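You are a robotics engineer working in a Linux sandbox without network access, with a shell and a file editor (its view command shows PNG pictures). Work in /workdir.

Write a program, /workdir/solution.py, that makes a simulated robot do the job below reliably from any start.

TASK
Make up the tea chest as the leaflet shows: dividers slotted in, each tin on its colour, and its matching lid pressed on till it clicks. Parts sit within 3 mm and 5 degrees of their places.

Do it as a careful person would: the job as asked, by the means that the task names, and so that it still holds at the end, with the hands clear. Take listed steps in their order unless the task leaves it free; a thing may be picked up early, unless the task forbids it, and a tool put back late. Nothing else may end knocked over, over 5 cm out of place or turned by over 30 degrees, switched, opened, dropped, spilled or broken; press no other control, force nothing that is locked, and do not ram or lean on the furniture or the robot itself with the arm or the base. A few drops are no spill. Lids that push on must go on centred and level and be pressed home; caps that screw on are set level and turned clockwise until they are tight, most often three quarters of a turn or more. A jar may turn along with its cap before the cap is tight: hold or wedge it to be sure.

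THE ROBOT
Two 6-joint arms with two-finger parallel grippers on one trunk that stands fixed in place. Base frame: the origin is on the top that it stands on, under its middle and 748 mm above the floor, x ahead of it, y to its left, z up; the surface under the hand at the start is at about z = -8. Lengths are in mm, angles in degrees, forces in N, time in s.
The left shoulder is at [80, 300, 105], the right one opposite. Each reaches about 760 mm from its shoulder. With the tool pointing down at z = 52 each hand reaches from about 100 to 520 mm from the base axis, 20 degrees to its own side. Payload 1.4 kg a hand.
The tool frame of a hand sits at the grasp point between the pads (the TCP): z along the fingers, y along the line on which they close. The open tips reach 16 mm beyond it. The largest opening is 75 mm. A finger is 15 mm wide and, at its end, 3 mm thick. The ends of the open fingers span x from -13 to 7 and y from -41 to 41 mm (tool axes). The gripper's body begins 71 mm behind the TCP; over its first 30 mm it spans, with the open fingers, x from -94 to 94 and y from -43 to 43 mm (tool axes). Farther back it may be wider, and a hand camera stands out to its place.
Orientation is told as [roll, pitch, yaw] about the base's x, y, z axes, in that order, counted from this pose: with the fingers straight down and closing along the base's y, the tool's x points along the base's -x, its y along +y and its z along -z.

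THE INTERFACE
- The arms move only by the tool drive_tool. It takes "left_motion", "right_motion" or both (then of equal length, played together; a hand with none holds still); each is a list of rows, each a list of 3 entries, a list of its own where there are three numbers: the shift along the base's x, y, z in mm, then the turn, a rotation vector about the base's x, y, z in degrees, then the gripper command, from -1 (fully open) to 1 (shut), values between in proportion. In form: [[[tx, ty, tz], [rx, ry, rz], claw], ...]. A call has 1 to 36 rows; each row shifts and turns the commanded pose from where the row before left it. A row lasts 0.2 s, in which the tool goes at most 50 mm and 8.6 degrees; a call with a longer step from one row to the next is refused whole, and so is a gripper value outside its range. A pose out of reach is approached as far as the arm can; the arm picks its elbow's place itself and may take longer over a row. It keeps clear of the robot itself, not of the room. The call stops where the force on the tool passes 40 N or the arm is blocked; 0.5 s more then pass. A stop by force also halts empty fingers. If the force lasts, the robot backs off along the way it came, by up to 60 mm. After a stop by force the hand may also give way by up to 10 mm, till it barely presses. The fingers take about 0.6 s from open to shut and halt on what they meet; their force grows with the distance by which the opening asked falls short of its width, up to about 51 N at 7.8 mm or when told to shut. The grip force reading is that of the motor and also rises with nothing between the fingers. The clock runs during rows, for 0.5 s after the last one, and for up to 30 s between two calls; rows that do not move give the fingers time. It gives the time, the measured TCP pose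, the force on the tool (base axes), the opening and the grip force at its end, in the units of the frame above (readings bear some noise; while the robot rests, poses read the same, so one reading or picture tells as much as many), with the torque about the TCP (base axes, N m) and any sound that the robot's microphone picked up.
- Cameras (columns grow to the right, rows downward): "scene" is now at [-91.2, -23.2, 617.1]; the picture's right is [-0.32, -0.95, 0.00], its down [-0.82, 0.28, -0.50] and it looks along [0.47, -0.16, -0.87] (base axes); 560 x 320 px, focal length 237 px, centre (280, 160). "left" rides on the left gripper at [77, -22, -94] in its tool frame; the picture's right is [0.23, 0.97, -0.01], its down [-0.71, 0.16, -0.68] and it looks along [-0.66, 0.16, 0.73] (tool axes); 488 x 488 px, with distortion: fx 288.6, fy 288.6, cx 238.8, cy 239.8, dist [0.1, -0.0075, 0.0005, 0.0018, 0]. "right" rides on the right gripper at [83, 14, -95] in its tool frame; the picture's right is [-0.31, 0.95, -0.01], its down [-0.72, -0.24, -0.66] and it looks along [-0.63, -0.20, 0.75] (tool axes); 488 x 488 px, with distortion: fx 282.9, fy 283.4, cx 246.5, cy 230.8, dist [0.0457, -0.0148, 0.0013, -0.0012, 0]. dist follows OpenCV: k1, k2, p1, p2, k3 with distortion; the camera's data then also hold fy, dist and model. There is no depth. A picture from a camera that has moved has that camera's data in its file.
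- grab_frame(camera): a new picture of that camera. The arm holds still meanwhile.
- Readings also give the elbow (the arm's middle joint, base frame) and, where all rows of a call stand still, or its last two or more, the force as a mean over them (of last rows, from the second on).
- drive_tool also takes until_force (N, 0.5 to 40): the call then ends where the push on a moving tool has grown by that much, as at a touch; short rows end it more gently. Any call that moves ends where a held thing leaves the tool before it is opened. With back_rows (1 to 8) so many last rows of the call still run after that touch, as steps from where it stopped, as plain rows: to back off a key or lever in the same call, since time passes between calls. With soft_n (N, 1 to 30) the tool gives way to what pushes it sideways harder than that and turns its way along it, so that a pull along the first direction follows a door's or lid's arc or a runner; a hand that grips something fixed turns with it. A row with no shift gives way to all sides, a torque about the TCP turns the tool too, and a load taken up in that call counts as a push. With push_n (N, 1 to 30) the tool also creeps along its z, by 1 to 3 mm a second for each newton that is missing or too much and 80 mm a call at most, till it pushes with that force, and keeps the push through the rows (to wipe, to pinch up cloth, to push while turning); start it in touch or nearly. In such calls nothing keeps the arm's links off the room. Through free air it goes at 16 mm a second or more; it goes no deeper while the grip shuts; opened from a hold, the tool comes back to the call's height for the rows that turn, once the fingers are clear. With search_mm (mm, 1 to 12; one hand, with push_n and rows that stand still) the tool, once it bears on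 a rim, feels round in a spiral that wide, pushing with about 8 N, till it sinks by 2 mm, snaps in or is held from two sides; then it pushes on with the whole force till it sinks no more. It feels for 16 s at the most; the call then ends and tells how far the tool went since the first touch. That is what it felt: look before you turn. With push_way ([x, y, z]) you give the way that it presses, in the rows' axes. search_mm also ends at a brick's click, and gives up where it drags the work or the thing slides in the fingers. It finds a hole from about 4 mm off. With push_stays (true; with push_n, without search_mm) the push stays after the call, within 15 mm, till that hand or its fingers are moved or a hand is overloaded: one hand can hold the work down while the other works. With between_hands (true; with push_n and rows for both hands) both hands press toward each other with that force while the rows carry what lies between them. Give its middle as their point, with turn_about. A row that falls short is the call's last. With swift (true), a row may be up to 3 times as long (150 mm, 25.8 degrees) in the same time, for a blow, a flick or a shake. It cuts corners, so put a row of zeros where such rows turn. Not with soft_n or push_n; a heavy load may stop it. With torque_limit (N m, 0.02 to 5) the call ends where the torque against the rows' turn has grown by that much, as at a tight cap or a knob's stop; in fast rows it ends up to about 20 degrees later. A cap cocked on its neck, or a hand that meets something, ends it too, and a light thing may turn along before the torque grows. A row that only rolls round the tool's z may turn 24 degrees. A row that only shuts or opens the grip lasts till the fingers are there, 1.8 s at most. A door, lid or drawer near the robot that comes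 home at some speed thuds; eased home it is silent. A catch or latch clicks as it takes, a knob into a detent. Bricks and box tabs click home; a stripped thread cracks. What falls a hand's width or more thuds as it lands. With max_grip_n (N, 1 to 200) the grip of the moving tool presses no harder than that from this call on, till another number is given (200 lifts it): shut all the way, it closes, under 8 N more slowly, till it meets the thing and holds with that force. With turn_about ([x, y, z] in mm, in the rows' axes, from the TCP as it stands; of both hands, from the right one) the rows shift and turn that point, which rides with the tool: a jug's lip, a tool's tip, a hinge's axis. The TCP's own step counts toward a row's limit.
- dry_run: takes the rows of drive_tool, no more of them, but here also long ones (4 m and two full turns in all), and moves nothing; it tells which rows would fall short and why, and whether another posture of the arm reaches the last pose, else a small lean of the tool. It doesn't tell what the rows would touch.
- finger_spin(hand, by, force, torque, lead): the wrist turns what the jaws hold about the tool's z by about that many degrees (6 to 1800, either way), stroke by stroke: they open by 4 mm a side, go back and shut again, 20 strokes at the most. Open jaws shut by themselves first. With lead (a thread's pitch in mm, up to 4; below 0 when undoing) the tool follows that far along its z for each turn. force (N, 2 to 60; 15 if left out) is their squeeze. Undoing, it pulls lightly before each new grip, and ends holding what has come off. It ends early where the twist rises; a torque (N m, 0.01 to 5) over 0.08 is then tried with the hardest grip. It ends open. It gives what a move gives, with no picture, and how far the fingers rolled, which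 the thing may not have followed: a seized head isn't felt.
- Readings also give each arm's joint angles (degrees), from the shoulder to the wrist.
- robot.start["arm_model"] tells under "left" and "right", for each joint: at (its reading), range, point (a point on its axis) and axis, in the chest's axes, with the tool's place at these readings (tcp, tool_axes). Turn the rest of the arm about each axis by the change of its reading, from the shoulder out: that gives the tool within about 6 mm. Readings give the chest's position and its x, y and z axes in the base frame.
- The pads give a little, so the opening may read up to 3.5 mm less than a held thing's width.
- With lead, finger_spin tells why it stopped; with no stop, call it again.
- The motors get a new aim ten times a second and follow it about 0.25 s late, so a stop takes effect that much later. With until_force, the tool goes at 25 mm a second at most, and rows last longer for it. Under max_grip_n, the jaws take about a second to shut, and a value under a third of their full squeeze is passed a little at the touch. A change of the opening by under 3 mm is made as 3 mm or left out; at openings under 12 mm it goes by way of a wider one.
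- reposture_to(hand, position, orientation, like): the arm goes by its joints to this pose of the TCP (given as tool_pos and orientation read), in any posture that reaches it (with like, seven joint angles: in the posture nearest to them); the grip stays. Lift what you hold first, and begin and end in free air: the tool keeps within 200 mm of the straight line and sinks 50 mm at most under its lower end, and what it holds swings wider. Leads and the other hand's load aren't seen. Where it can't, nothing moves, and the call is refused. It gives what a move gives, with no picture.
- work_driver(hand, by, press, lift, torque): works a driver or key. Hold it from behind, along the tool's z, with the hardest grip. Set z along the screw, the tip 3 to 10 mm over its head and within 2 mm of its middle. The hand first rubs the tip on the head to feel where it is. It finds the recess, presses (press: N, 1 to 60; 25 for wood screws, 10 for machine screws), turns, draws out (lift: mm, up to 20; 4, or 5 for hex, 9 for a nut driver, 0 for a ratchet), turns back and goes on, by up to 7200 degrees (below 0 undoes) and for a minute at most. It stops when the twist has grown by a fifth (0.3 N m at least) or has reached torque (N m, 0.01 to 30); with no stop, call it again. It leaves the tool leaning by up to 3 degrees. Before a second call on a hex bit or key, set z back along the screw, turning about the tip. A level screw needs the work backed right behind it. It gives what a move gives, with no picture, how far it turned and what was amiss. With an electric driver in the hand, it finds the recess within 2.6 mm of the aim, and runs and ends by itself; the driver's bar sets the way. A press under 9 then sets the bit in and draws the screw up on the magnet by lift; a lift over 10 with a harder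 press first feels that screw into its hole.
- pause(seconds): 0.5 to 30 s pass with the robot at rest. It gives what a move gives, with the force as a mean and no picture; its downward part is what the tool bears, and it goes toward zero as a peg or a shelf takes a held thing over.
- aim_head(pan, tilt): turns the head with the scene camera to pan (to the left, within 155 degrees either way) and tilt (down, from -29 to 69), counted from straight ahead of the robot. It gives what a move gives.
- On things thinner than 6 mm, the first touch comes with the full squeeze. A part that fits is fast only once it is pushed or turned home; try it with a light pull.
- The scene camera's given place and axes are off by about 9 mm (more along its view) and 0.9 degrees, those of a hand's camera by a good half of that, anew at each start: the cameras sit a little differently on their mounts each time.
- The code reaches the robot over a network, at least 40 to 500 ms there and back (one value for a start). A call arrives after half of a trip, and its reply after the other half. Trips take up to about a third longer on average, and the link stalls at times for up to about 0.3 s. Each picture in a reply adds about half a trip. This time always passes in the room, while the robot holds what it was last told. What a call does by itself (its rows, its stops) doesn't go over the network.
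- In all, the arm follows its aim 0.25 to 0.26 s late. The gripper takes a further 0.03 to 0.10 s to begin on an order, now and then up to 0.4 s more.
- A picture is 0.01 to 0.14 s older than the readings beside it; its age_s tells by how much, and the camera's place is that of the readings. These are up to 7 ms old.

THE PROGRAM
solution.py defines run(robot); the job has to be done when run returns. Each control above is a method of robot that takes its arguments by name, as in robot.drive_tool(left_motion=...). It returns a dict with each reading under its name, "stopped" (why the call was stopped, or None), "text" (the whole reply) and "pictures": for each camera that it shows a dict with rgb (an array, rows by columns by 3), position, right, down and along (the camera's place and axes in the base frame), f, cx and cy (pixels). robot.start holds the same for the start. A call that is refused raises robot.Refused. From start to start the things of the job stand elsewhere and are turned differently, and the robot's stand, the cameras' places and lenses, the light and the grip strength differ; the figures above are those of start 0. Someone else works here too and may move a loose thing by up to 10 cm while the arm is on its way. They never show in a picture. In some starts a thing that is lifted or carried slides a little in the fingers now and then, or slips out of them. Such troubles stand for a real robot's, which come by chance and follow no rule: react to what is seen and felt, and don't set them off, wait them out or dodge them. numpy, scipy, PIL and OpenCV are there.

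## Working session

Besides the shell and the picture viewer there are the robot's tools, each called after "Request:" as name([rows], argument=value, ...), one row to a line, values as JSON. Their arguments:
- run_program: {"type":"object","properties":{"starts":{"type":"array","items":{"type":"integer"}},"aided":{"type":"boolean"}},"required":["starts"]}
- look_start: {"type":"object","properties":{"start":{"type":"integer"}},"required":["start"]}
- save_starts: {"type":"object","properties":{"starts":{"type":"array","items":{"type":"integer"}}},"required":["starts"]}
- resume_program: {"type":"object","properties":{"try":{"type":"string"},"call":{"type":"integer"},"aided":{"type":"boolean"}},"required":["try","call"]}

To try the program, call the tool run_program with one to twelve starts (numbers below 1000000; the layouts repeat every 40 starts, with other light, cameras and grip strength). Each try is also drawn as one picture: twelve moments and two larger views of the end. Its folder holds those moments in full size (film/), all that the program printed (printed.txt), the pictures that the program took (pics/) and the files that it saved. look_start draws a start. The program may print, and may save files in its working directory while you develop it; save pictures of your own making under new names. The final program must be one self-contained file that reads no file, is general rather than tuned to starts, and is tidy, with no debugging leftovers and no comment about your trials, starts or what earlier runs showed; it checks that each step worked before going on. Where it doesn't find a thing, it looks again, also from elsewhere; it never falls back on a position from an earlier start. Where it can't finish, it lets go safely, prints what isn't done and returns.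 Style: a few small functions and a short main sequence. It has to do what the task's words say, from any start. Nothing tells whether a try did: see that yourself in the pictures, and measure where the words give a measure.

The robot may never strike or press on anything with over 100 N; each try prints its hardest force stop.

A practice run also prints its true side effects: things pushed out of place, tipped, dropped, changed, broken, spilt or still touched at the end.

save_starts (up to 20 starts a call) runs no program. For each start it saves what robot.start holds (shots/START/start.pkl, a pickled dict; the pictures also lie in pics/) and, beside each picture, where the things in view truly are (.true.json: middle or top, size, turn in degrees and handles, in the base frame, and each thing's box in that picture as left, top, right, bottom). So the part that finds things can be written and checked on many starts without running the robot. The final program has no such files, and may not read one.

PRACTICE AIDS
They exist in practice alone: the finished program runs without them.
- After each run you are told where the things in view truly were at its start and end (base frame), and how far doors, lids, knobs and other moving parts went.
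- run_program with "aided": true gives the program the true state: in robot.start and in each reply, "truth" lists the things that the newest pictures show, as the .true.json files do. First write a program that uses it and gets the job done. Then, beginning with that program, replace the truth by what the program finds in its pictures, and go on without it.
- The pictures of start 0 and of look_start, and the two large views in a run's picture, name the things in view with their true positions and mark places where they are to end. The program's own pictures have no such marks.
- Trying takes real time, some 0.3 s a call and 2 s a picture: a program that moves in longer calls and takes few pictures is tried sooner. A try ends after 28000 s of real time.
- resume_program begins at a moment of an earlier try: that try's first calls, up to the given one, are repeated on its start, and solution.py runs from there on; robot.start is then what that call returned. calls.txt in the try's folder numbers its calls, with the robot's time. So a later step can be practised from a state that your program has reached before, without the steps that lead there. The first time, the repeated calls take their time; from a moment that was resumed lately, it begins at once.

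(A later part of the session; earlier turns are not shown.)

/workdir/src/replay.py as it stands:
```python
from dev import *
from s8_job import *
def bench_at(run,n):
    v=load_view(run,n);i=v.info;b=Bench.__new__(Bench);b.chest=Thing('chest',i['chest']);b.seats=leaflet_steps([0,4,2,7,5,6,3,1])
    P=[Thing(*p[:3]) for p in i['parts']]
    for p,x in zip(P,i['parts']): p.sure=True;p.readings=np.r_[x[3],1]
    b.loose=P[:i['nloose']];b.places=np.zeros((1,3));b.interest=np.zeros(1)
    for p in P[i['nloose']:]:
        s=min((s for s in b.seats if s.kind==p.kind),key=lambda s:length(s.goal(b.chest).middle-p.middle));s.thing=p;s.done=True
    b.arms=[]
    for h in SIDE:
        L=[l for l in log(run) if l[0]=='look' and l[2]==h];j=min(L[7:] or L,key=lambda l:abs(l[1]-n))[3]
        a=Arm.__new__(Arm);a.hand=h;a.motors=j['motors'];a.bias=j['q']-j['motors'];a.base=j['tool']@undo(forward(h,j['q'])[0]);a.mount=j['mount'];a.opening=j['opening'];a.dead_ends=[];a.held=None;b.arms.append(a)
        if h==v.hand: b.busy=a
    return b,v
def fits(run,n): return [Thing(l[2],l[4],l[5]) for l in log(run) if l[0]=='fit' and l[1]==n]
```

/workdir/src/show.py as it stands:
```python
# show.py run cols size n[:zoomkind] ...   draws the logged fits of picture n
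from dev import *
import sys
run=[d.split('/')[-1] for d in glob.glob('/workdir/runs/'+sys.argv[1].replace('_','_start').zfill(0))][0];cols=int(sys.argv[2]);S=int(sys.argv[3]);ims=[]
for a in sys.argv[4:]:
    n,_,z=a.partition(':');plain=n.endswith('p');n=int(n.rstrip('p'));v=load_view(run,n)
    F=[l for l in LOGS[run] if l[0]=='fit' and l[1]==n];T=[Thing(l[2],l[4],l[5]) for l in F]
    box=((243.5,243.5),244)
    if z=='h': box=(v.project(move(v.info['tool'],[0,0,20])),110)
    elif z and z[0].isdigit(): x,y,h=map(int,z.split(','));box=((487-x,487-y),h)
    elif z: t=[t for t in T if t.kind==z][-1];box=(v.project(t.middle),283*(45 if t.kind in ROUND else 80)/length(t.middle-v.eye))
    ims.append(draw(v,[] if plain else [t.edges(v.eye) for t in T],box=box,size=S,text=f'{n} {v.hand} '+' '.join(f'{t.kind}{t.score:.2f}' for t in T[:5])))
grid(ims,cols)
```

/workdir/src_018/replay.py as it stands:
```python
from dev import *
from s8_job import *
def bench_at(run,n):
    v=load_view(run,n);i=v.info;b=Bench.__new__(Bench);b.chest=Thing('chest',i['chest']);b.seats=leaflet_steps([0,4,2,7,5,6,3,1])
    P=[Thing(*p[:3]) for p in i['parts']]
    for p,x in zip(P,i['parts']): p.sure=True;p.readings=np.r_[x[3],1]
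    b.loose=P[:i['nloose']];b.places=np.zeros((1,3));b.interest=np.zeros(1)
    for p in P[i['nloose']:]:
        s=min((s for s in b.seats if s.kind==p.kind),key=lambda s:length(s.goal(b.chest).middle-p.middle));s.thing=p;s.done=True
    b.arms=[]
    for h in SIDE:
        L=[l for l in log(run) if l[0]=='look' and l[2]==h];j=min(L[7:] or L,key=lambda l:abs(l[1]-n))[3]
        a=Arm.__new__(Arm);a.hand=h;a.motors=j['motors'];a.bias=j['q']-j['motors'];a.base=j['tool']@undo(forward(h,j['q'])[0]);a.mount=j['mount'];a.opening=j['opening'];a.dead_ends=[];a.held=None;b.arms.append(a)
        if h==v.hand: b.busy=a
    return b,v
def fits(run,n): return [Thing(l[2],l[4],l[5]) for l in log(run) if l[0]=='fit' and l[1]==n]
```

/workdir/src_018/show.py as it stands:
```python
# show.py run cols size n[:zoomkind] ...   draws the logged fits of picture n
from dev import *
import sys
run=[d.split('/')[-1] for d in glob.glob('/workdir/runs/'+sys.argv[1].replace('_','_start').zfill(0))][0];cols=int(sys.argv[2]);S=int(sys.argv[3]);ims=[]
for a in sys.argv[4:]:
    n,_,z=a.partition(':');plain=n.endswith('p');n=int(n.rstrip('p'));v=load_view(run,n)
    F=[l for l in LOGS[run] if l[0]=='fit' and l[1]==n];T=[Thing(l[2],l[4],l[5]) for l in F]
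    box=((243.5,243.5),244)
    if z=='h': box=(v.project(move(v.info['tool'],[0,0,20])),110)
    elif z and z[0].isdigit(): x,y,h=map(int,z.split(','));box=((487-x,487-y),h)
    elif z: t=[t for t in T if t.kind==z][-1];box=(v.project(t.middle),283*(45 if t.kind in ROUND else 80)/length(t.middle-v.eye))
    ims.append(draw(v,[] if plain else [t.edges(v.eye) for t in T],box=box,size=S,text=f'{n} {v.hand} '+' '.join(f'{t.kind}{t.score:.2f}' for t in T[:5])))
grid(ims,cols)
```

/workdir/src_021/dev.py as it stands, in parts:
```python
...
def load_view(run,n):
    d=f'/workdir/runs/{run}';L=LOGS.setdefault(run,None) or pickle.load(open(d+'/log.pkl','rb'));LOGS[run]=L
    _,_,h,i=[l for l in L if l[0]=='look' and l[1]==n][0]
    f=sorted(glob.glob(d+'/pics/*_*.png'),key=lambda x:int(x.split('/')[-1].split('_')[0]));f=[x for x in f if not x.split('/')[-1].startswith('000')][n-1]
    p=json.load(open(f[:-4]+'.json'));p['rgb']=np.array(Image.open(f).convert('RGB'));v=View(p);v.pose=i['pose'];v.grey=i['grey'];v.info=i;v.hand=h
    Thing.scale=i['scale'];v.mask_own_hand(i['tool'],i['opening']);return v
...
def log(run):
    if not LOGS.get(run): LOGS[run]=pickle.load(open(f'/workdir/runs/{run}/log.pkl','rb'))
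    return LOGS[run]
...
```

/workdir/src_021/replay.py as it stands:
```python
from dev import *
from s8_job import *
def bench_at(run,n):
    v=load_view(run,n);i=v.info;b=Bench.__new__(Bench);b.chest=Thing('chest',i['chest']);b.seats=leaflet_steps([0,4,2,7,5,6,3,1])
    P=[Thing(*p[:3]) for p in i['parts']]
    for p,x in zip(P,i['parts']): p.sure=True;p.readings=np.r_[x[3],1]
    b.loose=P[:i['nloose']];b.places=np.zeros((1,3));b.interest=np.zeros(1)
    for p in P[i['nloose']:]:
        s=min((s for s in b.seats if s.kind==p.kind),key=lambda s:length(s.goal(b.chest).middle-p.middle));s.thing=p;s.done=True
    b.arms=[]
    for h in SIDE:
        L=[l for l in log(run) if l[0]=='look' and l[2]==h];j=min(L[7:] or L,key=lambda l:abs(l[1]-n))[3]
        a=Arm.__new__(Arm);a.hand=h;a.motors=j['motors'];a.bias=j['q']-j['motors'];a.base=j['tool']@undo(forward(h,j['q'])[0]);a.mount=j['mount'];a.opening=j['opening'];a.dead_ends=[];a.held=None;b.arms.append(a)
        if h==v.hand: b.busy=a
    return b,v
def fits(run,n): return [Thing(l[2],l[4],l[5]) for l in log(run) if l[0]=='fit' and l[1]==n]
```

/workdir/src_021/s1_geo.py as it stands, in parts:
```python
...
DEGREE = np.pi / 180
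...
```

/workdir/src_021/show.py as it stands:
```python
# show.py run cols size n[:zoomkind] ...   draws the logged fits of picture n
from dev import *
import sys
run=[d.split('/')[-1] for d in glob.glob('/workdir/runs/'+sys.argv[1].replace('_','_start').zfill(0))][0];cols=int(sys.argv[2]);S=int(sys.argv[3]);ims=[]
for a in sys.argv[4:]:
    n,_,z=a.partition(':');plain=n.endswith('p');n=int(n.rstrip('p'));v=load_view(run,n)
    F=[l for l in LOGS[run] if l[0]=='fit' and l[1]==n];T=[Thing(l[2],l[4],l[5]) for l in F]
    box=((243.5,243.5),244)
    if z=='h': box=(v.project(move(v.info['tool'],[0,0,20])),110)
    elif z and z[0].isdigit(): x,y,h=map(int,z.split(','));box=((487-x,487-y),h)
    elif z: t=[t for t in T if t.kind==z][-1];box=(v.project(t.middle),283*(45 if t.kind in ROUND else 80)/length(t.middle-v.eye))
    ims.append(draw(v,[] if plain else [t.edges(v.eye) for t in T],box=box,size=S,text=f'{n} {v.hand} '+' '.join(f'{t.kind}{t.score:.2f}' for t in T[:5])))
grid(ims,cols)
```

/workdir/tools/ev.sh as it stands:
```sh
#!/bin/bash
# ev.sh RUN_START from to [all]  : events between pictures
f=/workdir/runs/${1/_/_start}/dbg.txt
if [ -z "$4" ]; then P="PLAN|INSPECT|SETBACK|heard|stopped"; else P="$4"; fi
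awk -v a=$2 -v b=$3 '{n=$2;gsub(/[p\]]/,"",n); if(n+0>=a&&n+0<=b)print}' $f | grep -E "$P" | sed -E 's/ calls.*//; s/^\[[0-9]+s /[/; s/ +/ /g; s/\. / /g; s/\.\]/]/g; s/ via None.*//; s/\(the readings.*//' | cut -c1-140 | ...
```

```bash
cd /workdir/src; cat s2_vis.py s3_parts.py s4_find.py
```

```text
from s1_geo import *  #DEV


# ---------------------------------------------------------------- pictures and edge models

class View:
    """A picture without lens distortion, with the pose of its camera and masks of the usable and the blown-out pixels."""

    def __init__(self, picture):
        self.focal = np.array([picture["f"], picture.get("fy", picture["f"])])
        self.centre = np.array([picture["cx"], picture["cy"]]) - 0.5
        lens = np.array([[self.focal[0], 0, self.centre[0]], [0, self.focal[1], self.centre[1]], [0, 0, 1]])
        rows, columns = picture["rgb"].shape[:2]
        u, v = cv2.initUndistortRectifyMap(lens, np.array(picture.get("dist", np.zeros(5)), float), None, lens,
                                           (columns, rows), cv2.CV_32FC1)
        self.rgb = cv2.remap(np.float32(picture["rgb"]) / 255, u, v, cv2.INTER_CUBIC,
                             borderMode=cv2.BORDER_REPLICATE).clip(0, 1)
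        self.lab = cv2.GaussianBlur(cv2.cvtColor(self.rgb, cv2.COLOR_RGB2Lab), (0, 0), 0.6)
        self.usable = np.float32((u > 2) & (v > 2) & (u < columns - 3) & (v < rows - 3))
        self.glare = np.float32(cv2.erode(self.lab[..., 0], np.ones((5, 5))) > 97)
        axes = np.array([picture["right"], picture["down"], picture["along"]]).T
        self.pose = frame(picture["position"], turn(rotvec(axes)))

    @property
    def eye(self):
        return self.pose[:3, 3]

    def project(self, points):
        local = (points - self.eye) @ self.pose[:3, :3]
        return local[..., :2] / np.maximum(local[..., 2:], 1.0) * self.focal + self.centre

    def shows(self, points):
        return sample(self.usable, self.project(points)) > 0.99

    def hull(self, points):
        """A mask of the pixels that the convex hull of the points covers."""
        corners = cv2.convexHull(np.int32(self.project(points).clip(-9999, 9999).round()))
        return cv2.fillConvexPoly(np.zeros(self.usable.shape, np.uint8), corners, 1)

    def without(self, solids):
        """A copy of the view in which the pixels that show these solids are not usable."""
        pixels = lattice(np.arange(0, self.usable.shape[1], 4), np.arange(0, self.usable.shape[0], 4)) + 1.5
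        far = move(self.pose, 900 * np.c_[(pixels - self.centre) / self.focal, np.ones(len(pixels))])
        covered = np.uint8(hidden(self.eye, far, solids)).reshape(-1, (self.usable.shape[1] + 3) // 4)
        twin = copy.copy(self)
        twin.usable = self.usable * (1 - cv2.resize(covered, self.usable.shape[::-1], interpolation=cv2.INTER_NEAREST))
        return twin

    def mask_own_hand(self, tool, opening):
        sections = [[(x, opening / 2 + y, z) for x in (back, FINGER_FRONT) for y in (0, thickness)]
                    for z, back, thickness in np.vstack([FINGER, [-85, -95, 27]])]
        parts = [np.array(a + b) * [1, side, 1] for a, b in zip(sections, sections[1:]) for side in (1, -1)]
        parts.append(np.array(list(itertools.product((-95, 6), (-55, 55), (-66, -140)))))
        covered = np.max([self.hull(move(tool, part)) for part in parts], 0)
        self.usable *= 1 - cv2.dilate(covered, np.ones((7, 7), np.uint8))


def sample(image, pixels):
    """Bilinear values of the image at pixels[..., (column, row)]; zero outside."""
    flat = np.float32(np.clip(pixels, -9, 9999)).reshape(-1, 2)
    padded = np.resize(flat, (len(flat) // 1024 + 1, 1024, 2))
    values = cv2.remap(image, padded, None, cv2.INTER_LINEAR).reshape((-1,) + image.shape[2:])
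    return values[:len(flat)].reshape(np.shape(pixels)[:-1] + image.shape[2:])


def line(start, end, step=2.0, sign=0):
    """Edge samples are rows of point, tangent and sign: 1 or -1 if it is brighter or darker on its right, else 0."""
    start, way = np.array(start, float), np.subtract(end, start)
    count = max(1, int(length(way) / step))
    return np.hstack([start + np.outer((np.arange(count) + 0.5) / count, way), np.tile([*unit(way), sign], (count, 1))])


def loop(corners, step=2.0, sign=0):
    return np.vstack([line(a, b, step, sign) for a, b in zip(corners, np.roll(corners, -1, 0))])


def oblong(half_x, half_y, z, step=3.0, x=0.0, sign=0):
    return loop([(x + a * half_x, b * half_y, z) for a, b in ((1, 1), (-1, 1), (-1, -1), (1, -1))], step, sign)


def ring(centre, radius, count=56, sign=0):
    angle = np.arange(count) * 2 * np.pi / count
    cos, sin, zero = np.cos(angle), np.sin(angle), np.zeros(count)
    return np.c_[centre + radius * np.c_[cos, sin, zero], -sin, cos, zero, zero + sign]


def flanks(eye, radius, low, high):
    """The two straight edges that a cylinder about z shows to the eye."""
    bearing, spread = np.arctan2(eye[1], eye[0]), np.arccos(radius / max(length(eye[:2]), radius))
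    return np.vstack([line(rz(a) @ [radius, 0, low], rz(a) @ [radius, 0, high]) for a in (bearing + spread, bearing - spread)])


def carried(pose, edges):
    return np.hstack([move(pose, edges[:, :3]), edges[:, 3:6] @ pose[:3, :3].T, edges[:, 6:]])


def finger_edges(opening):
    """The outline of both fingers as their camera sees it, in the tool frame."""
    path = np.array([[-50.7, 2.2, -35], [-29.6, 1, -10], [-4.9, -0.3, 16], [6.3, -0.3, 16],
                     [6.3, 2.9, 15.6], [6.3, 7.5, -10.4], [6.6, 23.7, -50]]) + [0, opening / 2, -2.3]
    return np.vstack([line(a * [1, side, 1], b * [1, side, 1]) for side in (1, -1) for a, b in zip(path, path[1:])])


def edge_normals(view, edges):
    along = unit(view.project(edges[:, :3] + 0.1 * edges[:, 3:6]) - view.project(edges[:, :3]))
    return np.c_[-along[:, 1], along[:, 0]]


def edge_peaks(view, edges, reach):
    """Looks across each edge sample, half a pixel at a time: places and strengths of the colour steps."""
    normal = edge_normals(view, edges)[:, None]
    steps = np.arange(-2 * reach - 2, 2 * reach + 3) / 2
    across = view.project(edges[:, :3])[:, None] + steps[:, None] * normal
    profile = sum(sample(view.lab, across + normal[..., ::-1] * [k, -k]) for k in (-1.2, 0.0, 1.2)) / 3
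    change = profile[:, 2:] - profile[:, :-2]
    slope = length(change) * (change[..., 0] * edges[:, 6:] >= 0)
    before, here, after = slope[:, :-2], slope[:, 1:-1], slope[:, 2:]
    usable = sample(view.usable, across[:, 2:-2]) > 0.99
    strength = here ** 2 / (here ** 2 + 2.0 ** 2) * ((here > before) & (here >= after) & usable)
    place = steps[2:-2] + np.clip(0.25 * (after - before) / np.maximum(2 * here - before - after, 1e-6), -0.25, 0.25)
    return place, strength, usable


def edge_shifts(view, edges, pivot):
    """How far each edge sample moves across itself, in pixels, for a twist about the pivot."""
    points, normal = edges[:, :3], edge_normals(view, edges)
    moved = view.project(points[:, None] + 0.1 * np.eye(3)) - view.project(points)[:, None]
    shift = (moved * normal[:, None]).sum(2) / 0.1
    return np.hstack([shift, np.cross(points - pivot, shift)])


def best_guess(view, edges, shifts, state, extent):
    """Searches about the state, this many standard deviations wide, for the best match of all edges at once."""
    spread = extent * length(shifts)
    reach = int(np.clip(3 * np.percentile(spread, 80), 5, 70))
    _, strength, usable = edge_peaks(view, edges, reach)
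    guesses = RANDOM.normal(size=(2500, len(state))) * np.linspace(0, 1.4, 2500)[:, None] ** 0.6 * extent
    for width in np.geomspace(np.clip(np.median(spread) / 3, 1.0, 5.0), 0.9, 6):
        kernel = np.exp(-0.5 * (np.arange(-int(5 * width), int(5 * width) + 1) / 2 / width) ** 2)
        padded = np.pad(strength ** (2 * width), ((0, 0), (len(kernel) // 2,) * 2))
        table = np.max([k * padded[:, i:i + strength.shape[1]] for i, k in enumerate(kernel)], 0)
        table = np.pad((table - table.mean(1, keepdims=True)) * usable, ((0, 0), (1, 1)))
        cells = np.clip(2 * (guesses @ shifts.T + reach) + 1.5, 0, table.shape[1] - 1).astype(int)
        score = table[np.arange(len(edges)), cells].mean(1) - 0.004 * ((state + guesses) ** 2).sum(1)
        best = guesses[np.argsort(-score)[:40]]
        blur = np.linalg.cholesky(undo(shifts.T @ shifts / len(edges) / (0.6 * width) ** 2 + 3 * np.eye(len(state))))
        guesses = np.vstack([best, np.repeat(best, 25, 0) + RANDOM.normal(size=(1000, len(state))) @ blur.T])
    return state + best[0]


def refine(view, outline, pose, doubt, state):
    """Draws the model's edges to the nearest ones in the picture; gives the state and the share of edges found."""
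    for width in (1.8, 1.3, 1.0, 0.8, 0.7):
        now = nudged(pose, doubt @ state)
        edges = outline(now)
        edges = edges[view.shows(edges[:, :3])]
        if len(edges) < 12:
            return state, 0.0
        place, strength, _ = edge_peaks(view, edges, int(2.5 * width) + 1)
        pull = strength * np.exp(-0.5 * (place / width) ** 2)
        error, weight = place[np.arange(len(edges)), pull.argmax(1)], pull.max(1)
        shifts = edge_shifts(view, edges, now[:3, 3]) @ doubt
        weighted = shifts.T * weight / width ** 2
        state = state + np.linalg.solve(weighted @ shifts + np.eye(len(state)), weighted @ error - state)
    return state, np.maximum(weight, 0.35 * sample(view.glare, view.project(edges[:, :3]))).mean() - 0.002 * state @ state


def fit(view, outline, pose, doubt, rounds=3, enough=0.75):
    """Moves a model till its edges lie on those in the picture; gives its pose and the share of edges found.

    outline(pose) gives the visible edge samples. The columns of doubt are twists of one standard deviation."""
    best, share = np.zeros(doubt.shape[1]), 0.0
    for attempt in range(rounds):
        state = best * (attempt % 4 != 3)
        now = nudged(pose, doubt @ state)
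        edges = outline(now)
        edges = edges[(np.abs(view.project(edges[:, :3]) - view.centre) < view.centre + 20).all(1)]
        if len(edges) < 12 or (attempt > 1 and share > enough):
            break
        edges = edges[::len(edges) // 350 + 1]
        state = best_guess(view, edges, edge_shifts(view, edges, now[:3, 3]) @ doubt, state, (1.0, 0.4, 0.7, 1.3)[attempt % 4])
        best, share = max((best, share), refine(view, outline, pose, doubt, state), key=lambda result: result[1])
    return nudged(pose, doubt @ best), share


def doubt_of(shift, degrees, lever=np.zeros(3), axes=np.eye(3)):
    """Twists for unknown shifts along the axes and turns about them; lever leads from the pivot to the model."""
    twists = np.kron(np.eye(2), axes)
    twists[:3, 3:] = np.cross(axes.T, lever).T
    return twists * np.r_[np.ones(3) * shift, np.ones(3) * degrees * DEGREE]
from s2_vis import *  #DEV


# ---------------------------------------------------------------- the kit
# Sizes are nominal; Thing.scale holds the measured size of this kit. The chest's frame lies in the middle of its
# floor, x to the back and y to the left. A part's frame lies in the middle of its foot, x along a divider.

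PITCH, INNER_X, INNER_Y, WALL, RIM = 57.0, 54.9, 111.9, 7.05, 31.8
BOARD, TABLE, BOARD_X, BOARD_HALF = -6.0, -16.2, -54.0, (156.0, 368.0)
DIVIDER_HALF, DIVIDER_HEIGHT, DIVIDER_THICK = {"long": 110.6, "short": 53.6}, 37.8, 4.7
TIN_RADIUS, TIN_BODY, TIN_HEIGHT, NECK_RADIUS, MOUTH_RADIUS = 21.1, 47.4, 56.6, 19.9, 18.6
LID_RADIUS, LID_HEIGHT, LID_SEAT = 21.3, 12.4, 47.9
CELLS = [(x * PITCH, y * PITCH) for x in (0.5, -0.5) for y in (-1.5, -0.5, 0.5, 1.5)]
DOTS = [np.array([x + 5.12, y, 0.0]) for x, y in CELLS]
CHEST_HULL = block((-INNER_X - WALL, -INNER_Y - WALL, BOARD), (INNER_X + WALL, INNER_Y + WALL, RIM))
RACK_FEET = [(-111, side * 79) for side in (1, -1)] + [(-159, y + side * 31) for y in (-138, 0, 138) for side in (1, -1)]


def chest_shape():
    outer_x, outer_y = INNER_X + WALL, INNER_Y + WALL
    solids = [block((-INNER_X, -INNER_Y, BOARD), (INNER_X, INNER_Y, 0))]
    edges = [oblong(INNER_X, INNER_Y, 0, sign=-1), oblong(INNER_X, INNER_Y, RIM), oblong(outer_x, outer_y, RIM),
             oblong(outer_x, outer_y, BOARD, 6.0, sign=1)]
    edges += [ring(dot, 12.18, 24) for dot in DOTS]
    for side in (1, -1):
        solids += [block((side * INNER_X, -outer_y, BOARD), (side * outer_x, outer_y, RIM)),
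                   block((-outer_x, side * INNER_Y, BOARD), (outer_x, side * outer_y, RIM)),
                   block((-6.8, side * (INNER_Y - 4.8), 0), (6.8, side * (INNER_Y + 1), RIM + 0.2))]
        solids += [block((side * (INNER_X - 4.8), y - 6.8, 0), (side * (INNER_X + 1), y + 6.8, RIM + 0.2))
                   for y in (-PITCH, 0, PITCH)]
        edges += [line((side * outer_x, y, BOARD), (side * outer_x, y, RIM)) for y in (outer_y, -outer_y)]
    return solids, np.vstack(edges)


def divider_shape(kind):
    end, top, half = DIVIDER_HALF[kind], DIVIDER_HEIGHT, DIVIDER_THICK / 2
    notch = [(-4.3, 0), (-2.8, 4), (-2.8, top / 2), (2.8, top / 2), (2.8, 4), (4.3, 0)]
    cuts, cut_side = ((-PITCH, 0, PITCH), top) if kind == "long" else ((0,), 0.0)
    face = [(-end, top), (-end, 0)] + [(cut + x, z) for cut in cuts for x, z in notch] + [(end, 0), (end, top)]
    face = [(x, abs(cut_side - z)) for x, z in face]
    edges = [loop([(x, y, z) for x, z in face]) for y in (half, -half)]
    corners = [(x, np.clip(z, 1.1, top - 0.4)) for x, z in face if abs(x) == end or z == top]
    edges += [line((x, -half, z), (x, half, z), 1.0) for x, z in corners]
    limits = [-end] + [cut + side * 2.8 for cut in cuts for side in (-1, 1)] + [end]
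    solids = [block((a, -half, 0), (b, half, top)) for a, b in zip(limits[::2], limits[1::2])]
    return solids + [block((-end, -half, top - cut_side), (end, half, top / 2))], np.vstack(edges)


def tin_shape():
    edges = [ring(0 * UP, TIN_RADIUS), ring(LID_SEAT * UP, NECK_RADIUS + 0.3), ring(TIN_HEIGHT * UP, MOUTH_RADIUS, 80, 1)]
    return [drum(TIN_RADIUS, 0, TIN_BODY), drum(NECK_RADIUS, 0, TIN_HEIGHT)], np.vstack(edges)


def lid_shape():
    return [drum(LID_RADIUS, 0, LID_HEIGHT)], np.vstack([ring(z * UP, LID_RADIUS, 72) for z in (0, LID_HEIGHT)])


SHAPES = {"chest": chest_shape(), "long": divider_shape("long"), "short": divider_shape("short"),
          "tin": tin_shape(), "lid": lid_shape()}
ROUND = {"tin": (TIN_RADIUS, 0, TIN_BODY), "lid": (LID_RADIUS, 0, LID_HEIGHT)}
HEIGHT = {"chest": RIM, "long": DIVIDER_HEIGHT, "short": DIVIDER_HEIGHT, "tin": TIN_HEIGHT, "lid": LID_HEIGHT}


class Thing:
    """The chest or one of its parts, with its pose in the base frame."""
    scale = 1.0

    def __init__(self, kind, pose, score=0.0):
        self.kind, self.pose, self.score = kind, pose, score
        self.readings, self.sure, self.snug = np.full(9, 1e-3), False, False

    @property
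    def misfits(self):
        """How badly it matches each colour: readings holds their weighted sums and the sum of the weights."""
        return self.readings[:-1] / self.readings[-1]

    @property
    def height(self):
        return HEIGHT[self.kind] * self.scale

    @property
    def width(self):
        return (2 * ROUND[self.kind][0] if self.kind in ROUND else DIVIDER_THICK) * self.scale

    @property
< truncated lines 276-307 >
...), flanks(local_eye, NECK_RADIUS, TIN_BODY, TIN_HEIGHT)])
        edges = edges[~hidden(local_eye, edges[:, :3], solids, -0.1)]
        edges = carried(self.pose, np.c_[edges[:, :3] * self.scale, edges[:, 3:]])
        return edges[~hidden(eye, edges[:, :3], screens, 0.3)]

    def posed(self, pose):
        twin = copy.copy(self)
        twin.pose = pose
        return twin

    def fitted(self, view, doubt, screens=(), rounds=3):
        """A copy of the thing where the picture shows it, scored by the share of its edges that were found."""
        pose, share = fit(view, lambda guess: self.posed(guess).edges(view.eye, screens), self.pose, doubt, rounds)
        found = self.posed(pose)
        found.score = share
        return found


def solids_of(things):
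    return [solid for thing in things for solid in thing.solids()]
from s3_parts import *  #DEV


# ---------------------------------------------------------------- finding things

COLOURS = ["red", "orange", "yellow", "green", "blue", "purple", "white", "black"]
# Saturation and hue of these paints, and the logarithm of their brightness on the side of a standing tin.
PAINTS = [0.62, 0.62, 0.63, 0.41, 0.47, 0.38, 0.09, 0.03] * np.exp(1j * np.radians([2, 24, 47, 125, -141, -81, 37, 20]))
SHADES = np.array([-0.5, -0.34, -0.33, -0.75, -0.64, -0.72, -0.32, -1.33])
WOOD_HUE = 39 * DEGREE


def find_chest(view):
    """Searches the head camera's picture for the pale floor within dark walls, then fits the chest's edges."""
    solids = SHAPES["chest"][0]
    floor = lattice([-5, 15, 48], np.linspace(-100, 100, 15), [0])
    groups = [(floor, 1.0)] + [(oblong(INNER_X + out, INNER_Y + out, z, 12.0)[:, :3], light) for out, z, light in
                               ((3.5, 32, 0.1), (0, 18, 0.0), (7, 16, 0.0), (18, -5, 0.5), (45, -5, 0.6))]
    pattern = np.vstack([np.c_[points, np.full(len(points), light)] for points, light in groups])
    pattern = pattern[~hidden(np.array([-490.0, 0, 610]), pattern[:, :3], solids, -0.1)]
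    places, yaws = lattice(np.arange(250, 600, 7), np.arange(-420, 421, 7), [10]), np.arange(-50, 51, 5) * DEGREE
    brightness, matches = cv2.GaussianBlur(view.lab[..., 0], (0, 0), 1.0), []
    for yaw in yaws:
        seen = sample(brightness, view.project(places[:, None] + pattern[:, :3] @ rz(yaw).T))
        matches.append(unit(seen - seen.mean(1, keepdims=True)) @ unit(pattern[:, 3] - pattern[:, 3].mean()))
    best_yaw, best_place = np.unravel_index(np.argmax(matches), np.shape(matches))
    chest = Thing("chest", frame(places[best_place], rz(yaws[best_yaw])))
    along_view = np.r_[25 * unit(chest.middle - view.eye), 0, 0, 0]
    return chest.fitted(view, np.c_[doubt_of(4, np.array([0.7, 0.7, 2])), along_view])


def board_margin(local):
    """How far points in the chest's frame lie inside the edge of the board."""
    return (BOARD_HALF - np.abs(local[..., :2] - [BOARD_X, 0])).min(-1)


def on_ground(chest, local):
    return chest.at(np.concatenate([local[..., :2], np.where(board_margin(local) > 0, BOARD, TABLE)[..., None]], -1))


def board_grey(sightings):
    """The colour in which a camera renders the grey board: the commonest tint round the chest in its views."""
    board = lattice(np.arange(-195, 95, 10), np.r_[-350:-130:10, 135:350:10], [BOARD])
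    rgb = np.vstack([sample(view.rgb, view.project(chest.at(board)))[view.shows(chest.at(board))] for view, chest in sightings])
    rgb = rgb[np.abs(rgb.max(1) - 0.54) < 0.44]
    tints = chroma(rgb) / rgb.max(1)
    alike = np.abs(tints - tints[::5, None]) < 0.025
    return np.median(rgb[alike[alike.sum(1).argmax()]], 0)


def chroma(rgb):
    """The colour's part that is not grey, as a complex number whose angle is the hue."""
    return rgb @ np.exp(1j * np.radians([0, 120, 240]))


def tin_band(tin, eye, heights):
    """Points on the side of the tin that faces the eye: a row for each height."""
    local = tin.local(eye)
    around = rz(np.arctan2(local[1], local[0]) + np.linspace(-1, 1, 9))[..., 0] * TIN_RADIUS
    return tin.at(around + np.multiply.outer(heights, UP)[:, None])


def colour_misfits(view, points, fade=0.0, upward=1.0):
    """How badly the points match each of COLOURS. Paint that faces up looks lighter; a clipped channel may be brighter."""
    seen = np.median(sample(view.rgb, view.project(points)), 0)
    rgb = (seen + (seen > 0.97) * lattice(*[np.arange(0, 0.5, 0.05)] * 3))[:, None] / view.grey + 0.001
    size, shades = np.abs(PAINTS) * (1 - 0.5 * fade) * (1 - 0.1 * upward), SHADES + 0.25 * fade + 0.7 * upward
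    error = chroma(rgb) / rgb.max(2) * np.exp(-1j * np.angle(PAINTS)) - size
    errors = (error.real / (0.06 + 0.18 * size), error.imag / (0.033 + 0.02 * size),
              (np.log(rgb.max(2)) - shades) / (0.2 - 0.16 * SHADES))
    return 3 * np.log1p(np.square(errors).sum(0).min(0) / 6)


def read_colour(view, thing, screens=()):
    """Adds what this picture tells of the thing's colour. Seen at a grazing angle, the paint fades."""
    along = unit(thing.local(view.eye) - HEIGHT[thing.kind] / 2 * UP)[2]
    if thing.kind == "tin":
        points = tin_band(thing, view.eye, np.array([7, 39, 41.5, 44])).reshape(-1, 3)
        fade, upward = np.clip(4 * abs(along) - 3, 0, 1) ** 1.5, 0.75 * np.sin(lean(thing.pose))
    else:
        points = thing.at(lattice(*[np.linspace(-11, 11, 4)] * 2, [LID_HEIGHT * (along > 0)]))
        fade, upward = np.clip(1.2 - 2 * abs(along), 0, 1), 1.0
    shown = view.shows(points) & ~hidden(view.eye, points, screens, 1.5)
    if thing.kind in ROUND and shown.sum() > 5:
        weight = (1.02 - fade) ** 2 * shown.mean() * 250 / length(view.eye - thing.middle)
        misfits = colour_misfits(view, points[shown], fade, upward)
        thing.readings = thing.readings + np.r_[misfits, 1] * weight


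def flipped(thing):
    return thing.posed(thing.pose @ frame(thing.height * UP, rx(np.pi)))


def paint_match(view, tin):
    """How much more the colour changes at the ends of the tin's painted body than from one end of it to the other."""
    lab = sample(view.lab, view.project(tin_band(tin, view.eye, np.array([-2.5, 2.5, TIN_BODY - 2.5, TIN_BODY + 3]))))
    foot, body, neck = np.median(length(np.diff(lab, axis=0)), 1)
    return (neck + 0.3 * min(foot, neck)) / (body + 3)


def both_ways_round(view, tin):
    """A lying tin with its neck at either end, shifted along itself till its body covers the paint."""
    ways = [max((way.posed(way.pose @ frame(shift * UP)) for shift in np.arange(-12, 13, 1.5)),
                key=lambda guess: paint_match(view, guess)) for way in (tin, flipped(tin))]
    return [way for way in ways if paint_match(view, way) > 1.2]


def stencil(kind):
    """Outline samples of a part about its middle, as seen from the side of +x, +y and +z."""
    top = HEIGHT[kind] / 2
    if kind in ROUND:
        radius = ROUND[kind][0]
        foot = ring(-top * UP, radius, 20)
        edges = [ring(top * UP, radius - 1.5 * (kind == "tin"), 20), foot[foot[:, 0] > 0]]
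        return np.vstack(edges + [line((0, y, -top), (0, y, top), 7.0) for y in (radius, -radius)])
    end, half = DIVIDER_HALF[kind], DIVIDER_THICK / 2
    edges = [line((-end, -s * half, s * top), (end, -s * half, s * top), end / 6.5) for s in (1, -1)]
    return np.vstack(edges + [line((s * end, -s * half, -top), (s * end, -s * half, top), 6.0) for s in (1, -1)])


def ways_to_rest(kind):
    """The heights that the middle of a loose part may have, each with the axes that go with it."""
    count = {"lid": 10, "tin": 14, "short": 24, "long": 48}[kind]
    yaws = rz(np.arange(count) * np.pi / count)
    return [(HEIGHT[kind] / 2, yaws[:1] if kind in ROUND else yaws), (Thing(kind, None).width / 2, yaws @ rx(np.pi / 2))]


def ways_to_lean(kind):
    """The same for a round part that may lean any way."""
    return [(0.43 * HEIGHT[kind], rz(np.linspace(0, 2 * np.pi, int(24 * np.sin(tilt)) + 1, endpoint=False)) @ ry(tilt))
            for tilt in np.arange(0, 91, 15) * DEGREE]


class Finder:
    """Searches one picture for parts."""

    def __init__(self, view):
        self.view = view
        lab = cv2.GaussianBlur(view.lab, (0, 0), 0.8)
        du, dv = (cv2.Sobel(lab, cv2.CV_32F, *order, scale=1 / 8) for order in ((1, 0), (0, 1)))
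        tensor = cv2.GaussianBlur(np.dstack([(du * du).sum(2), (du * dv).sum(2), (dv * dv).sum(2)]), (0, 0), 1.3)
        self.contrast = np.dstack([tensor / (tensor[..., :1] + tensor[..., 2:] + 1.3 ** 2), view.usable * (1 - view.glare)])
        self.busy = cv2.blur(self.contrast[..., 0] + self.contrast[..., 2], (75, 75))
        shades = np.log((cv2.GaussianBlur(view.rgb, (0, 0), 1.0) / view.grey + 0.08) / 1.08)
        tint = chroma(shades) * np.exp(-1j * WOOD_HUE)
        brown = np.abs(tint.imag) < 0.04 + 0.22 * tint.real
        self.wood = cv2.dilate(np.float32(brown & (tint.real > 0.25)), np.ones((3, 3)))
        self.tea = np.float32(brown & (np.abs(tint.real - 0.3) < 0.2) & (shades.mean(2) < -0.2))

    def outline_scores(self, kind, places, axes):
        """How well the edges of a part with these axes match the picture if its middle is at each of the places."""
        edges, eye = STENCILS[kind], (self.view.eye - places) @ axes
        if kind in ROUND:
            facing = axes @ rz(np.arctan2(eye[:, 1], eye[:, 0])) * np.c_[np.ones((len(eye), 2)), np.sign(eye[:, 2])][:, None]
        else:
            facing = axes * np.sign(eye)[:, None]
        pixels, ahead = (self.view.project(places[:, None] + Thing.scale * local @ facing.transpose(0, 2, 1))
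                         for local in (edges[:, :3], edges[:, :3] + edges[:, 3:6]))
        u, v = np.moveaxis(unit(ahead - pixels), -1, 0)
        uu, uv, vv, usable = np.moveaxis(sample(self.contrast, pixels), -1, 0)
        across = uu * v * v - 2 * uv * u * v + vv * u * u
        return ((1.5 * across - 0.5 * (uu + vv)) * usable + 0.3 * (1 - usable)).mean(1)

    def material(self, kind, places, axes):
        """The share of a divider that looks like wood, of a tin's mouth that looks like tea, or of a lid that doesn't."""
        if kind in DIVIDER_HALF:
            image, points = self.wood, lattice(np.linspace(-0.92, 0.92, 12) * DIVIDER_HALF[kind], [0], [-8, 12])
        elif kind == "tin" and axes[2, 2] > 0.7:
            image, points = self.tea, ring((TIN_HEIGHT / 2 - 2) * UP, 9, 6)[:, :3]
        elif kind == "lid":
            image, points = 1 - self.tea, ring(0 * UP, 9, 6)[:, :3]
        else:
            return np.ones(len(places))
        pixels = self.view.project(places[:, None] + Thing.scale * points @ axes.T)
        return np.maximum(sample(image, pixels), 0.7 * (1 - sample(self.view.usable, pixels))).mean(1)

    def guesses(self, kind, ground, ways, count):
        """The best matches for one kind of part that rests in one of these ways on any of the ground points."""
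        found = []
        for height, turns in ways:
            places = ground + height * Thing.scale * UP
            places = places[self.view.shows(places)]
            places = places[sample(self.busy if kind in ROUND else self.wood, self.view.project(places)) > 0.08]
            for axes in turns:
                likely = places[self.material(kind, places, axes) > 0.7]
                if len(likely):
                    scores = self.outline_scores(kind, likely, axes)
                    found += [(score, place, axes) for score, place in zip(scores[scores > 0.5], likely[scores > 0.5])]
        kept = []
        for score, place, axes in sorted(found, key=lambda match: -match[0])[:600]:
            if not any(length(place - other.middle) < 22 and abs(axes[2, 2] - other.pose[2, 2]) < 0.3 for other in kept):
                kept.append(Thing(kind, frame(place - axes[:, 2] * HEIGHT[kind] * Thing.scale / 2, axes), score))
        return kept[:count]


STENCILS = {kind: stencil(kind) for kind in ("long", "short", "tin", "lid")}


def second_opinion(view, thing, found, doubt, screens, margin=0.07):
    """What was found, unless a fit of the thing within this wider doubt matches clearly better."""
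    if found.score < 0.9 - margin:
        other = thing.fitted(view, doubt, screens, 6)
        if other.score > found.score + margin:
            return other
    return found


def resting_fit(view, thing, shift, screens=(), may_lean=True):
    """Fits a part that rests on something level or leans on an edge."""
    level, leaning = (doubt_of(np.array([shift, shift, rise]), np.array([tilt, tilt, 4]), thing.pose[:3, 3] - thing.middle)
                      for rise, tilt in ((0.5, 0.3), (1.5, 9)))
    found = thing.fitted(view, level, screens, 2)
    return second_opinion(view, thing, found, leaning, screens) if may_lean else found


def upright_fit(view, thing, shift, screens):
    """Fits a level part whose height is known. Its apparent size is not trusted, since blur changes it."""
    ray = unit(thing.at(HEIGHT[thing.kind] * UP) - view.eye)
    found = thing.fitted(view, np.c_[doubt_of(np.array([shift, shift, 0.03]), 0.03), np.r_[shift * ray, 0, 0, 0]], screens)
    return found.posed(frame(ray * (thing.pose - found.pose)[2, 3] / ray[2]) @ found.pose)


def runs_on(view, divider):
    """Whether the long edges of a supposed divider go on past one of its ends."""
    end, half = DIVIDER_HALF[divider.kind], DIVIDER_THICK / 2
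    upper = sorted(lattice([0], [-half, half], [0, DIVIDER_HEIGHT]), key=lambda corner: -divider.at(corner)[2])[:2]
    for side in (1, -1):
        edges = np.vstack([line(divider.at(c + [side * (end + 6), 0, 0]), divider.at(c + [side * (end + 20), 0, 0])) for c in upper])
        if edge_peaks(view, edges, 1)[1].max(1).mean() > 0.62:
            return True
    return False


def telling(thing, eyes):
    """From which of the eyes the thing shows enough of its shape to be told from others."""
    way = np.abs(unit(thing.local(eyes) - HEIGHT[thing.kind] / 2 * UP))
    if thing.kind == "tin":
        return (way[..., 2] > 0.22) & (way[..., 2] < 0.97)
    return way[..., 2] > 0.45 if thing.kind == "lid" else way[..., 1] > 0.15


def well_seen(view, thing):
    """Whether the thing lies within the picture and shows from a telling side."""
    share = view.shows(thing.cloud()).mean()
    if thing.kind in ROUND:
        return share > 0.9 and telling(thing, view.eye)
    ends = thing.at(lattice([-1.03, 1.03], [0], [0.2, 0.9]) * [DIVIDER_HALF[thing.kind], 0, DIVIDER_HEIGHT])
    return share > 0.7 and view.shows(ends).all() and telling(thing, view.eye)


def fixtures(chest):
    """Solids for the leaflet, with room to spare above its foot, for the arms' feet and for the head's pole."""
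    sheet = Thing("chest", chest.pose @ frame((136, 0, TABLE), ry(30 * DEGREE)))
    leaflet = sheet.solids([block((0, -222, -10), (9, 222, 70)), block((-17, -222, 70), (9, 222, 310))])
    feet = [solid for y in (300, -300) for solid in (block((14, y - 110, -30), (98, y + 110, 20)), drum(52, -30, 150, 60, y))]
    return leaflet + feet + [drum(52, -30, 25), drum(32, -30, 600, -8)]
```

```bash
cd /workdir/src; export OMP_NUM_THREADS=1; python show.py 024_34 3 420 64 64p:short 64:short 65 65p:short 65:short; python - <<'E'
from replay import *
r='024_start34'
for n in (64,65):
    for l in log(r):
        if l[0]=='fit' and l[1]==n: print(n,l[2],l[3][:3,3],l[3][:3,2],'->',l[4][:3,3],l[4][:3,2],l[5])
    v=load_view(r,n);print(v.eye,v.info['q']/DEGREE,v.info['chest'][:3,3])
E
```

```text
64 short [ 236.49 -131.32    4.26] [-0.  0.  1.] -> [ 240.26 -127.61    4.32] [0. 0. 1.] 0.8121741866882639
64 short [ 236.49 -131.32    4.26] [-0.  0.  1.] -> [ 245.36 -130.91    3.78] [-0.13 -0.02  0.99] 0.9436103261971122
[ 218.43 -203.95  188.92] [ 48.97  -4.93  95.7   79.59  -8.46 -40.28] [401.19   6.69  11.02]
65 short [ 245.36 -130.91    3.78] [-0.13 -0.02  0.99] -> [ 245.78 -133.09    3.23] [-0.13 -0.02  0.99] 0.5397887653149325
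65 short [ 245.36 -130.91    3.78] [-0.13 -0.02  0.99] -> [ 251.73 -130.71    1.46] [-0.26 -0.01  0.96] 0.9186897862670259
[ 210.58 -200.94  142.99] [ 52.74  -8.16 108.57  64.49  -3.14 -37.39] [401.19   6.69  11.02]
```

View /workdir/pics/m.png

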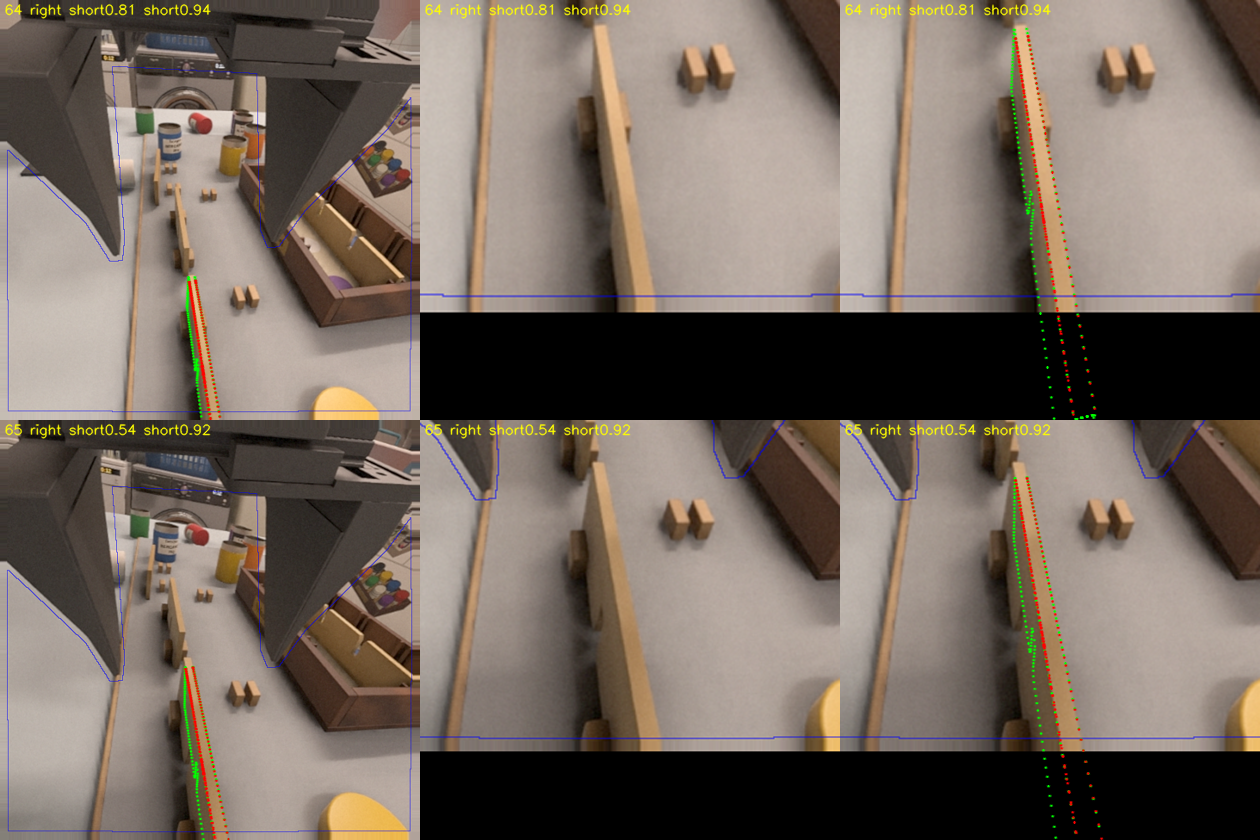

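```bash
cd /workdir/src; export OMP_NUM_THREADS=1; ../tools/ev.sh 024_25 155 235 | cut -c1-100; ../tools/ev.sh 024_25 186 194 'fit' | cut -c1-90; echo; ../tools/ev.sh 024_27 30 62 | cut -c1-100; ../tools/ev.sh 024_27 128 134 | cut -c1-100
```

```text
[p155] call 757 drive_tool ['heard: snap']
[p157] INSPECT yellow lid [ 0.16 0.44 -0 ] ln0.0 s0.84 clicked
[p157] PLAN black lid black lid [ 338 -313 7] ln9 s0.77 right tilt 0 x 0 via black lid [120 3 1] ln0
[p158] SETBACK it is no longer where it was
[p159] PLAN black lid black lid [ 340 -318 1] ln17 s0.78 right tilt 17 x 0 via black lid [125 66 1] 
[p162] PLAN black lid black lid [124 67 1] ln0 s0.60 left tilt 12 x 0
[p168] call 830 drive_tool ['heard: snap']
[p171] INSPECT black lid [ 0.96 -1.03 -0 ] ln0.0 s0.75 clicked
[p171] PLAN purple lid purple lid [ 421 -147 10] ln1 s0.89 right tilt 12 x 0
[p179] call 883 drive_tool ['heard: snap']
[p181] INSPECT purple lid [ 1.06 0.31 -0 ] ln0.0 s0.82 clicked
[p181] PLAN white lid white lid [ 172 -353 1] ln0 s0.76 right tilt 17 x 0
[p189] call 940 drive_tool ['heard: snap']
[p193] SETBACK the chest does not show
[p194] SETBACK the chest does not show
[p195] SETBACK the chest does not show
[p196] SETBACK the chest does not show
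[p196] PLAN green lid green lid [ 265 -242 11] ln1 s0.90 right tilt 0 x 0 via green lid [120 3 1] ln
[p199] PLAN green lid green lid [121 -0 1] ln0 s0.83 m1.1 left tilt 12 x 0
[p206] call 1041 drive_tool ['heard: snap']
[p208] INSPECT green lid [-0.63 -0.19 -0 ] ln0.0 s0.76 clicked
[p208] PLAN orange lid orange lid [ 375 -217 10] ln0 s0.90 right tilt 0 x 0 via orange lid [120 3 1]
[p211] PLAN orange lid orange lid [120 3 1] ln0 s0.91 left tilt 6 x 0
[p217] call 1115 drive_tool ['heard: snap']
[p220] INSPECT orange lid [ 0.75 0.05 -0 ] ln0.0 s0.75 clicked
[p221] SETBACK the chest does not show
[p222] SETBACK the chest does not show
[p223] SETBACK the chest does not show
[p224] SETBACK the chest does not show
[p225] INSPECT red lid [ 1.01 -0.46 -0 ] ln0.0 s0.79 clicked
[p226] INSPECT blue lid [-0.05 -0.68 -0 ] ln0.0 s0.76 clicked
[p227] INSPECT yellow lid [-0.02 0.15 -0 ] ln0.0 s0.82 clicked
[p228] INSPECT black lid [ 0.82 -1.04 -0 ] ln0.0 s0.71 clicked
[p229] INSPECT purple lid [ 0.88 0.28 -0 ] ln0.0 s0.81 clicked
[p230] SETBACK the chest does not show
[p231] SETBACK the chest does not show
[p232] SETBACK the chest does not show
[p233] SETBACK the chest does not show
[p234] INSPECT green lid [-0.65 -0.2 -0 ] ln0.0 s0.77 clicked
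[p235] INSPECT orange lid [ 0.94 -0.18 -0 ] ln0.0 s0.72 clicked
[p186] fit lid 0.67 [-0.9 -0.9 1.9 0 -0 -0 ]
[p186] fit lid 0.82 [ 0.3 -0.2 1 1.4 -1.4 -0 ]
[p186] fit chest 0.65 [ 0.3 -0.7 1 0.1 -0.2 -0.1]
[p186] fit tin 0.74 [-0.2 -0.4 -0.3 -0 -0 -0 ]
[p186] fit tin 0.76 [-0.6 -0.9 -2 -1.3 1.1 -0 ]
[p187] fit lid 0.68 [-0.8 -0.9 2 0 -0 -0 ]
[p187] fit lid 0.78 [ 0.5 -0.1 0.8 1.5 -1.5 -0 ]
[p187] fit chest 0.66 [ 0.6 -0.6 1.2 0.2 -0.1 -0.1]
[p187] fit tin 0.74 [ 0.3 0.1 1.1 -0 -0 -0 ]
[p187] fit tin 0.75 [ 0.1 -0.4 1.1 -0.6 0.1 0 ]
[p188] fit lid 0.69 [-1 -1 2 0 -0 -0]
[p188] fit lid 0.82 [ 0.3 -0.2 1 1.4 -1.4 -0 ]
[p188] fit chest 0.62 [ 0.8 -0.7 1.4 0.2 -0.2 -0.1]
[p188] fit tin 0.75 [-0.5 -0.6 -0 -0 -0 -0 ]
[p188] fit tin 0.76 [-0.4 -0.7 -0.2 -0.3 -0.1 -0 ]
[p189] fit lid 0.49 [-1.3 -1.1 2.3 0 -0 -0 ]
[p189] fit lid 0.71 [ 0 -0.3 1.2 1.9 -1.9 -0 ]
[p190] fit chest 0.61 [ 0.5 -1 0.3 0.2 0 -0.1]
[p190] fit lid 0.80 [-1.1 -0.3 1 0 -0 0 ]
[p190] fit lid 0.67 [-0.8 0 0.7 0.6 -0 -0 ]
[p191] fit chest 0.61 [ 0.2 -0.1 1.2 0.2 -0.1 0.1]
[p191] fit lid 0.84 [-0.8 -0.7 1 0 -0 0 ]
[p192] fit chest 0.63 [ 0.6 -0.3 1.3 0.2 -0.2 0 ]
[p192] fit lid 0.82 [-0.6 -0.1 1 0 -0 0 ]
[p193] fit chest 0.34 [-1.9 2.2 3.5 0.2 -0.1 1.3]
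[p194] fit chest 0.33 [ 0.2 0.4 -1.9 -0.1 0 0.9]

[p31] INSPECT long divider [-0.5 -0.15 -0 ] ln0.0 s0.76 
[p31] PLAN short divider short [ 333 -352 25] ln1 s0.79 right tilt 12 x -23
[p38] INSPECT short divider [-0.95 -0.23 -0 ] ln0.0 s0.82 
[p38] PLAN short divider short [ 285 -341 14] ln18 s0.72 right tilt 12 x 33
[p40] SETBACK the fingers did not get it
[p40] PLAN short divider short [ 279 -343 14] ln25 s0.72 right tilt 12 x -23
[p41] SETBACK there is no room for the hand
[p41] PLAN short divider short [ 280 -342 14] ln31 s0.72 right tilt 22 x 33
[p42] SETBACK there is no room for the hand
[p42] SETBACK no grip leads to the seat
[p42] PLAN short divider short [ 298 -213 25] ln0 s0.75 right tilt 12 x -23
[p49] INSPECT short divider [-0.48 -0.18 -0 ] ln0.0 s0.79 
[p49] SETBACK no grip leads to the seat
[p49] PLAN red tin red tin [435 66 35] ln1 s0.87 right tilt 27 x 0
[p58] INSPECT red tin [ 0.52 0.85 -0 ] ln0.0 s0.76 
[p58] PLAN blue tin blue tin [309 80 36] ln0 s0.81 right tilt 17 x 0
[p60] SETBACK it is no longer where it was
[p60] PLAN blue tin blue tin [262 95 38] ln1 s0.71 right tilt 17 x 0
[p129] INSPECT red lid [-0.11 0.21 -0 ] ln0.0 s0.81 clicked
[p129] PLAN blue lid blue lid [ 569 -622 2] ln0 s0.91 right tilt 32 x 0
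[p131] SETBACK the fingers did not get down beside it
[p131] PLAN blue lid blue lid [ 567 -622 6] ln1 s0.90 right tilt 38 x 0
```

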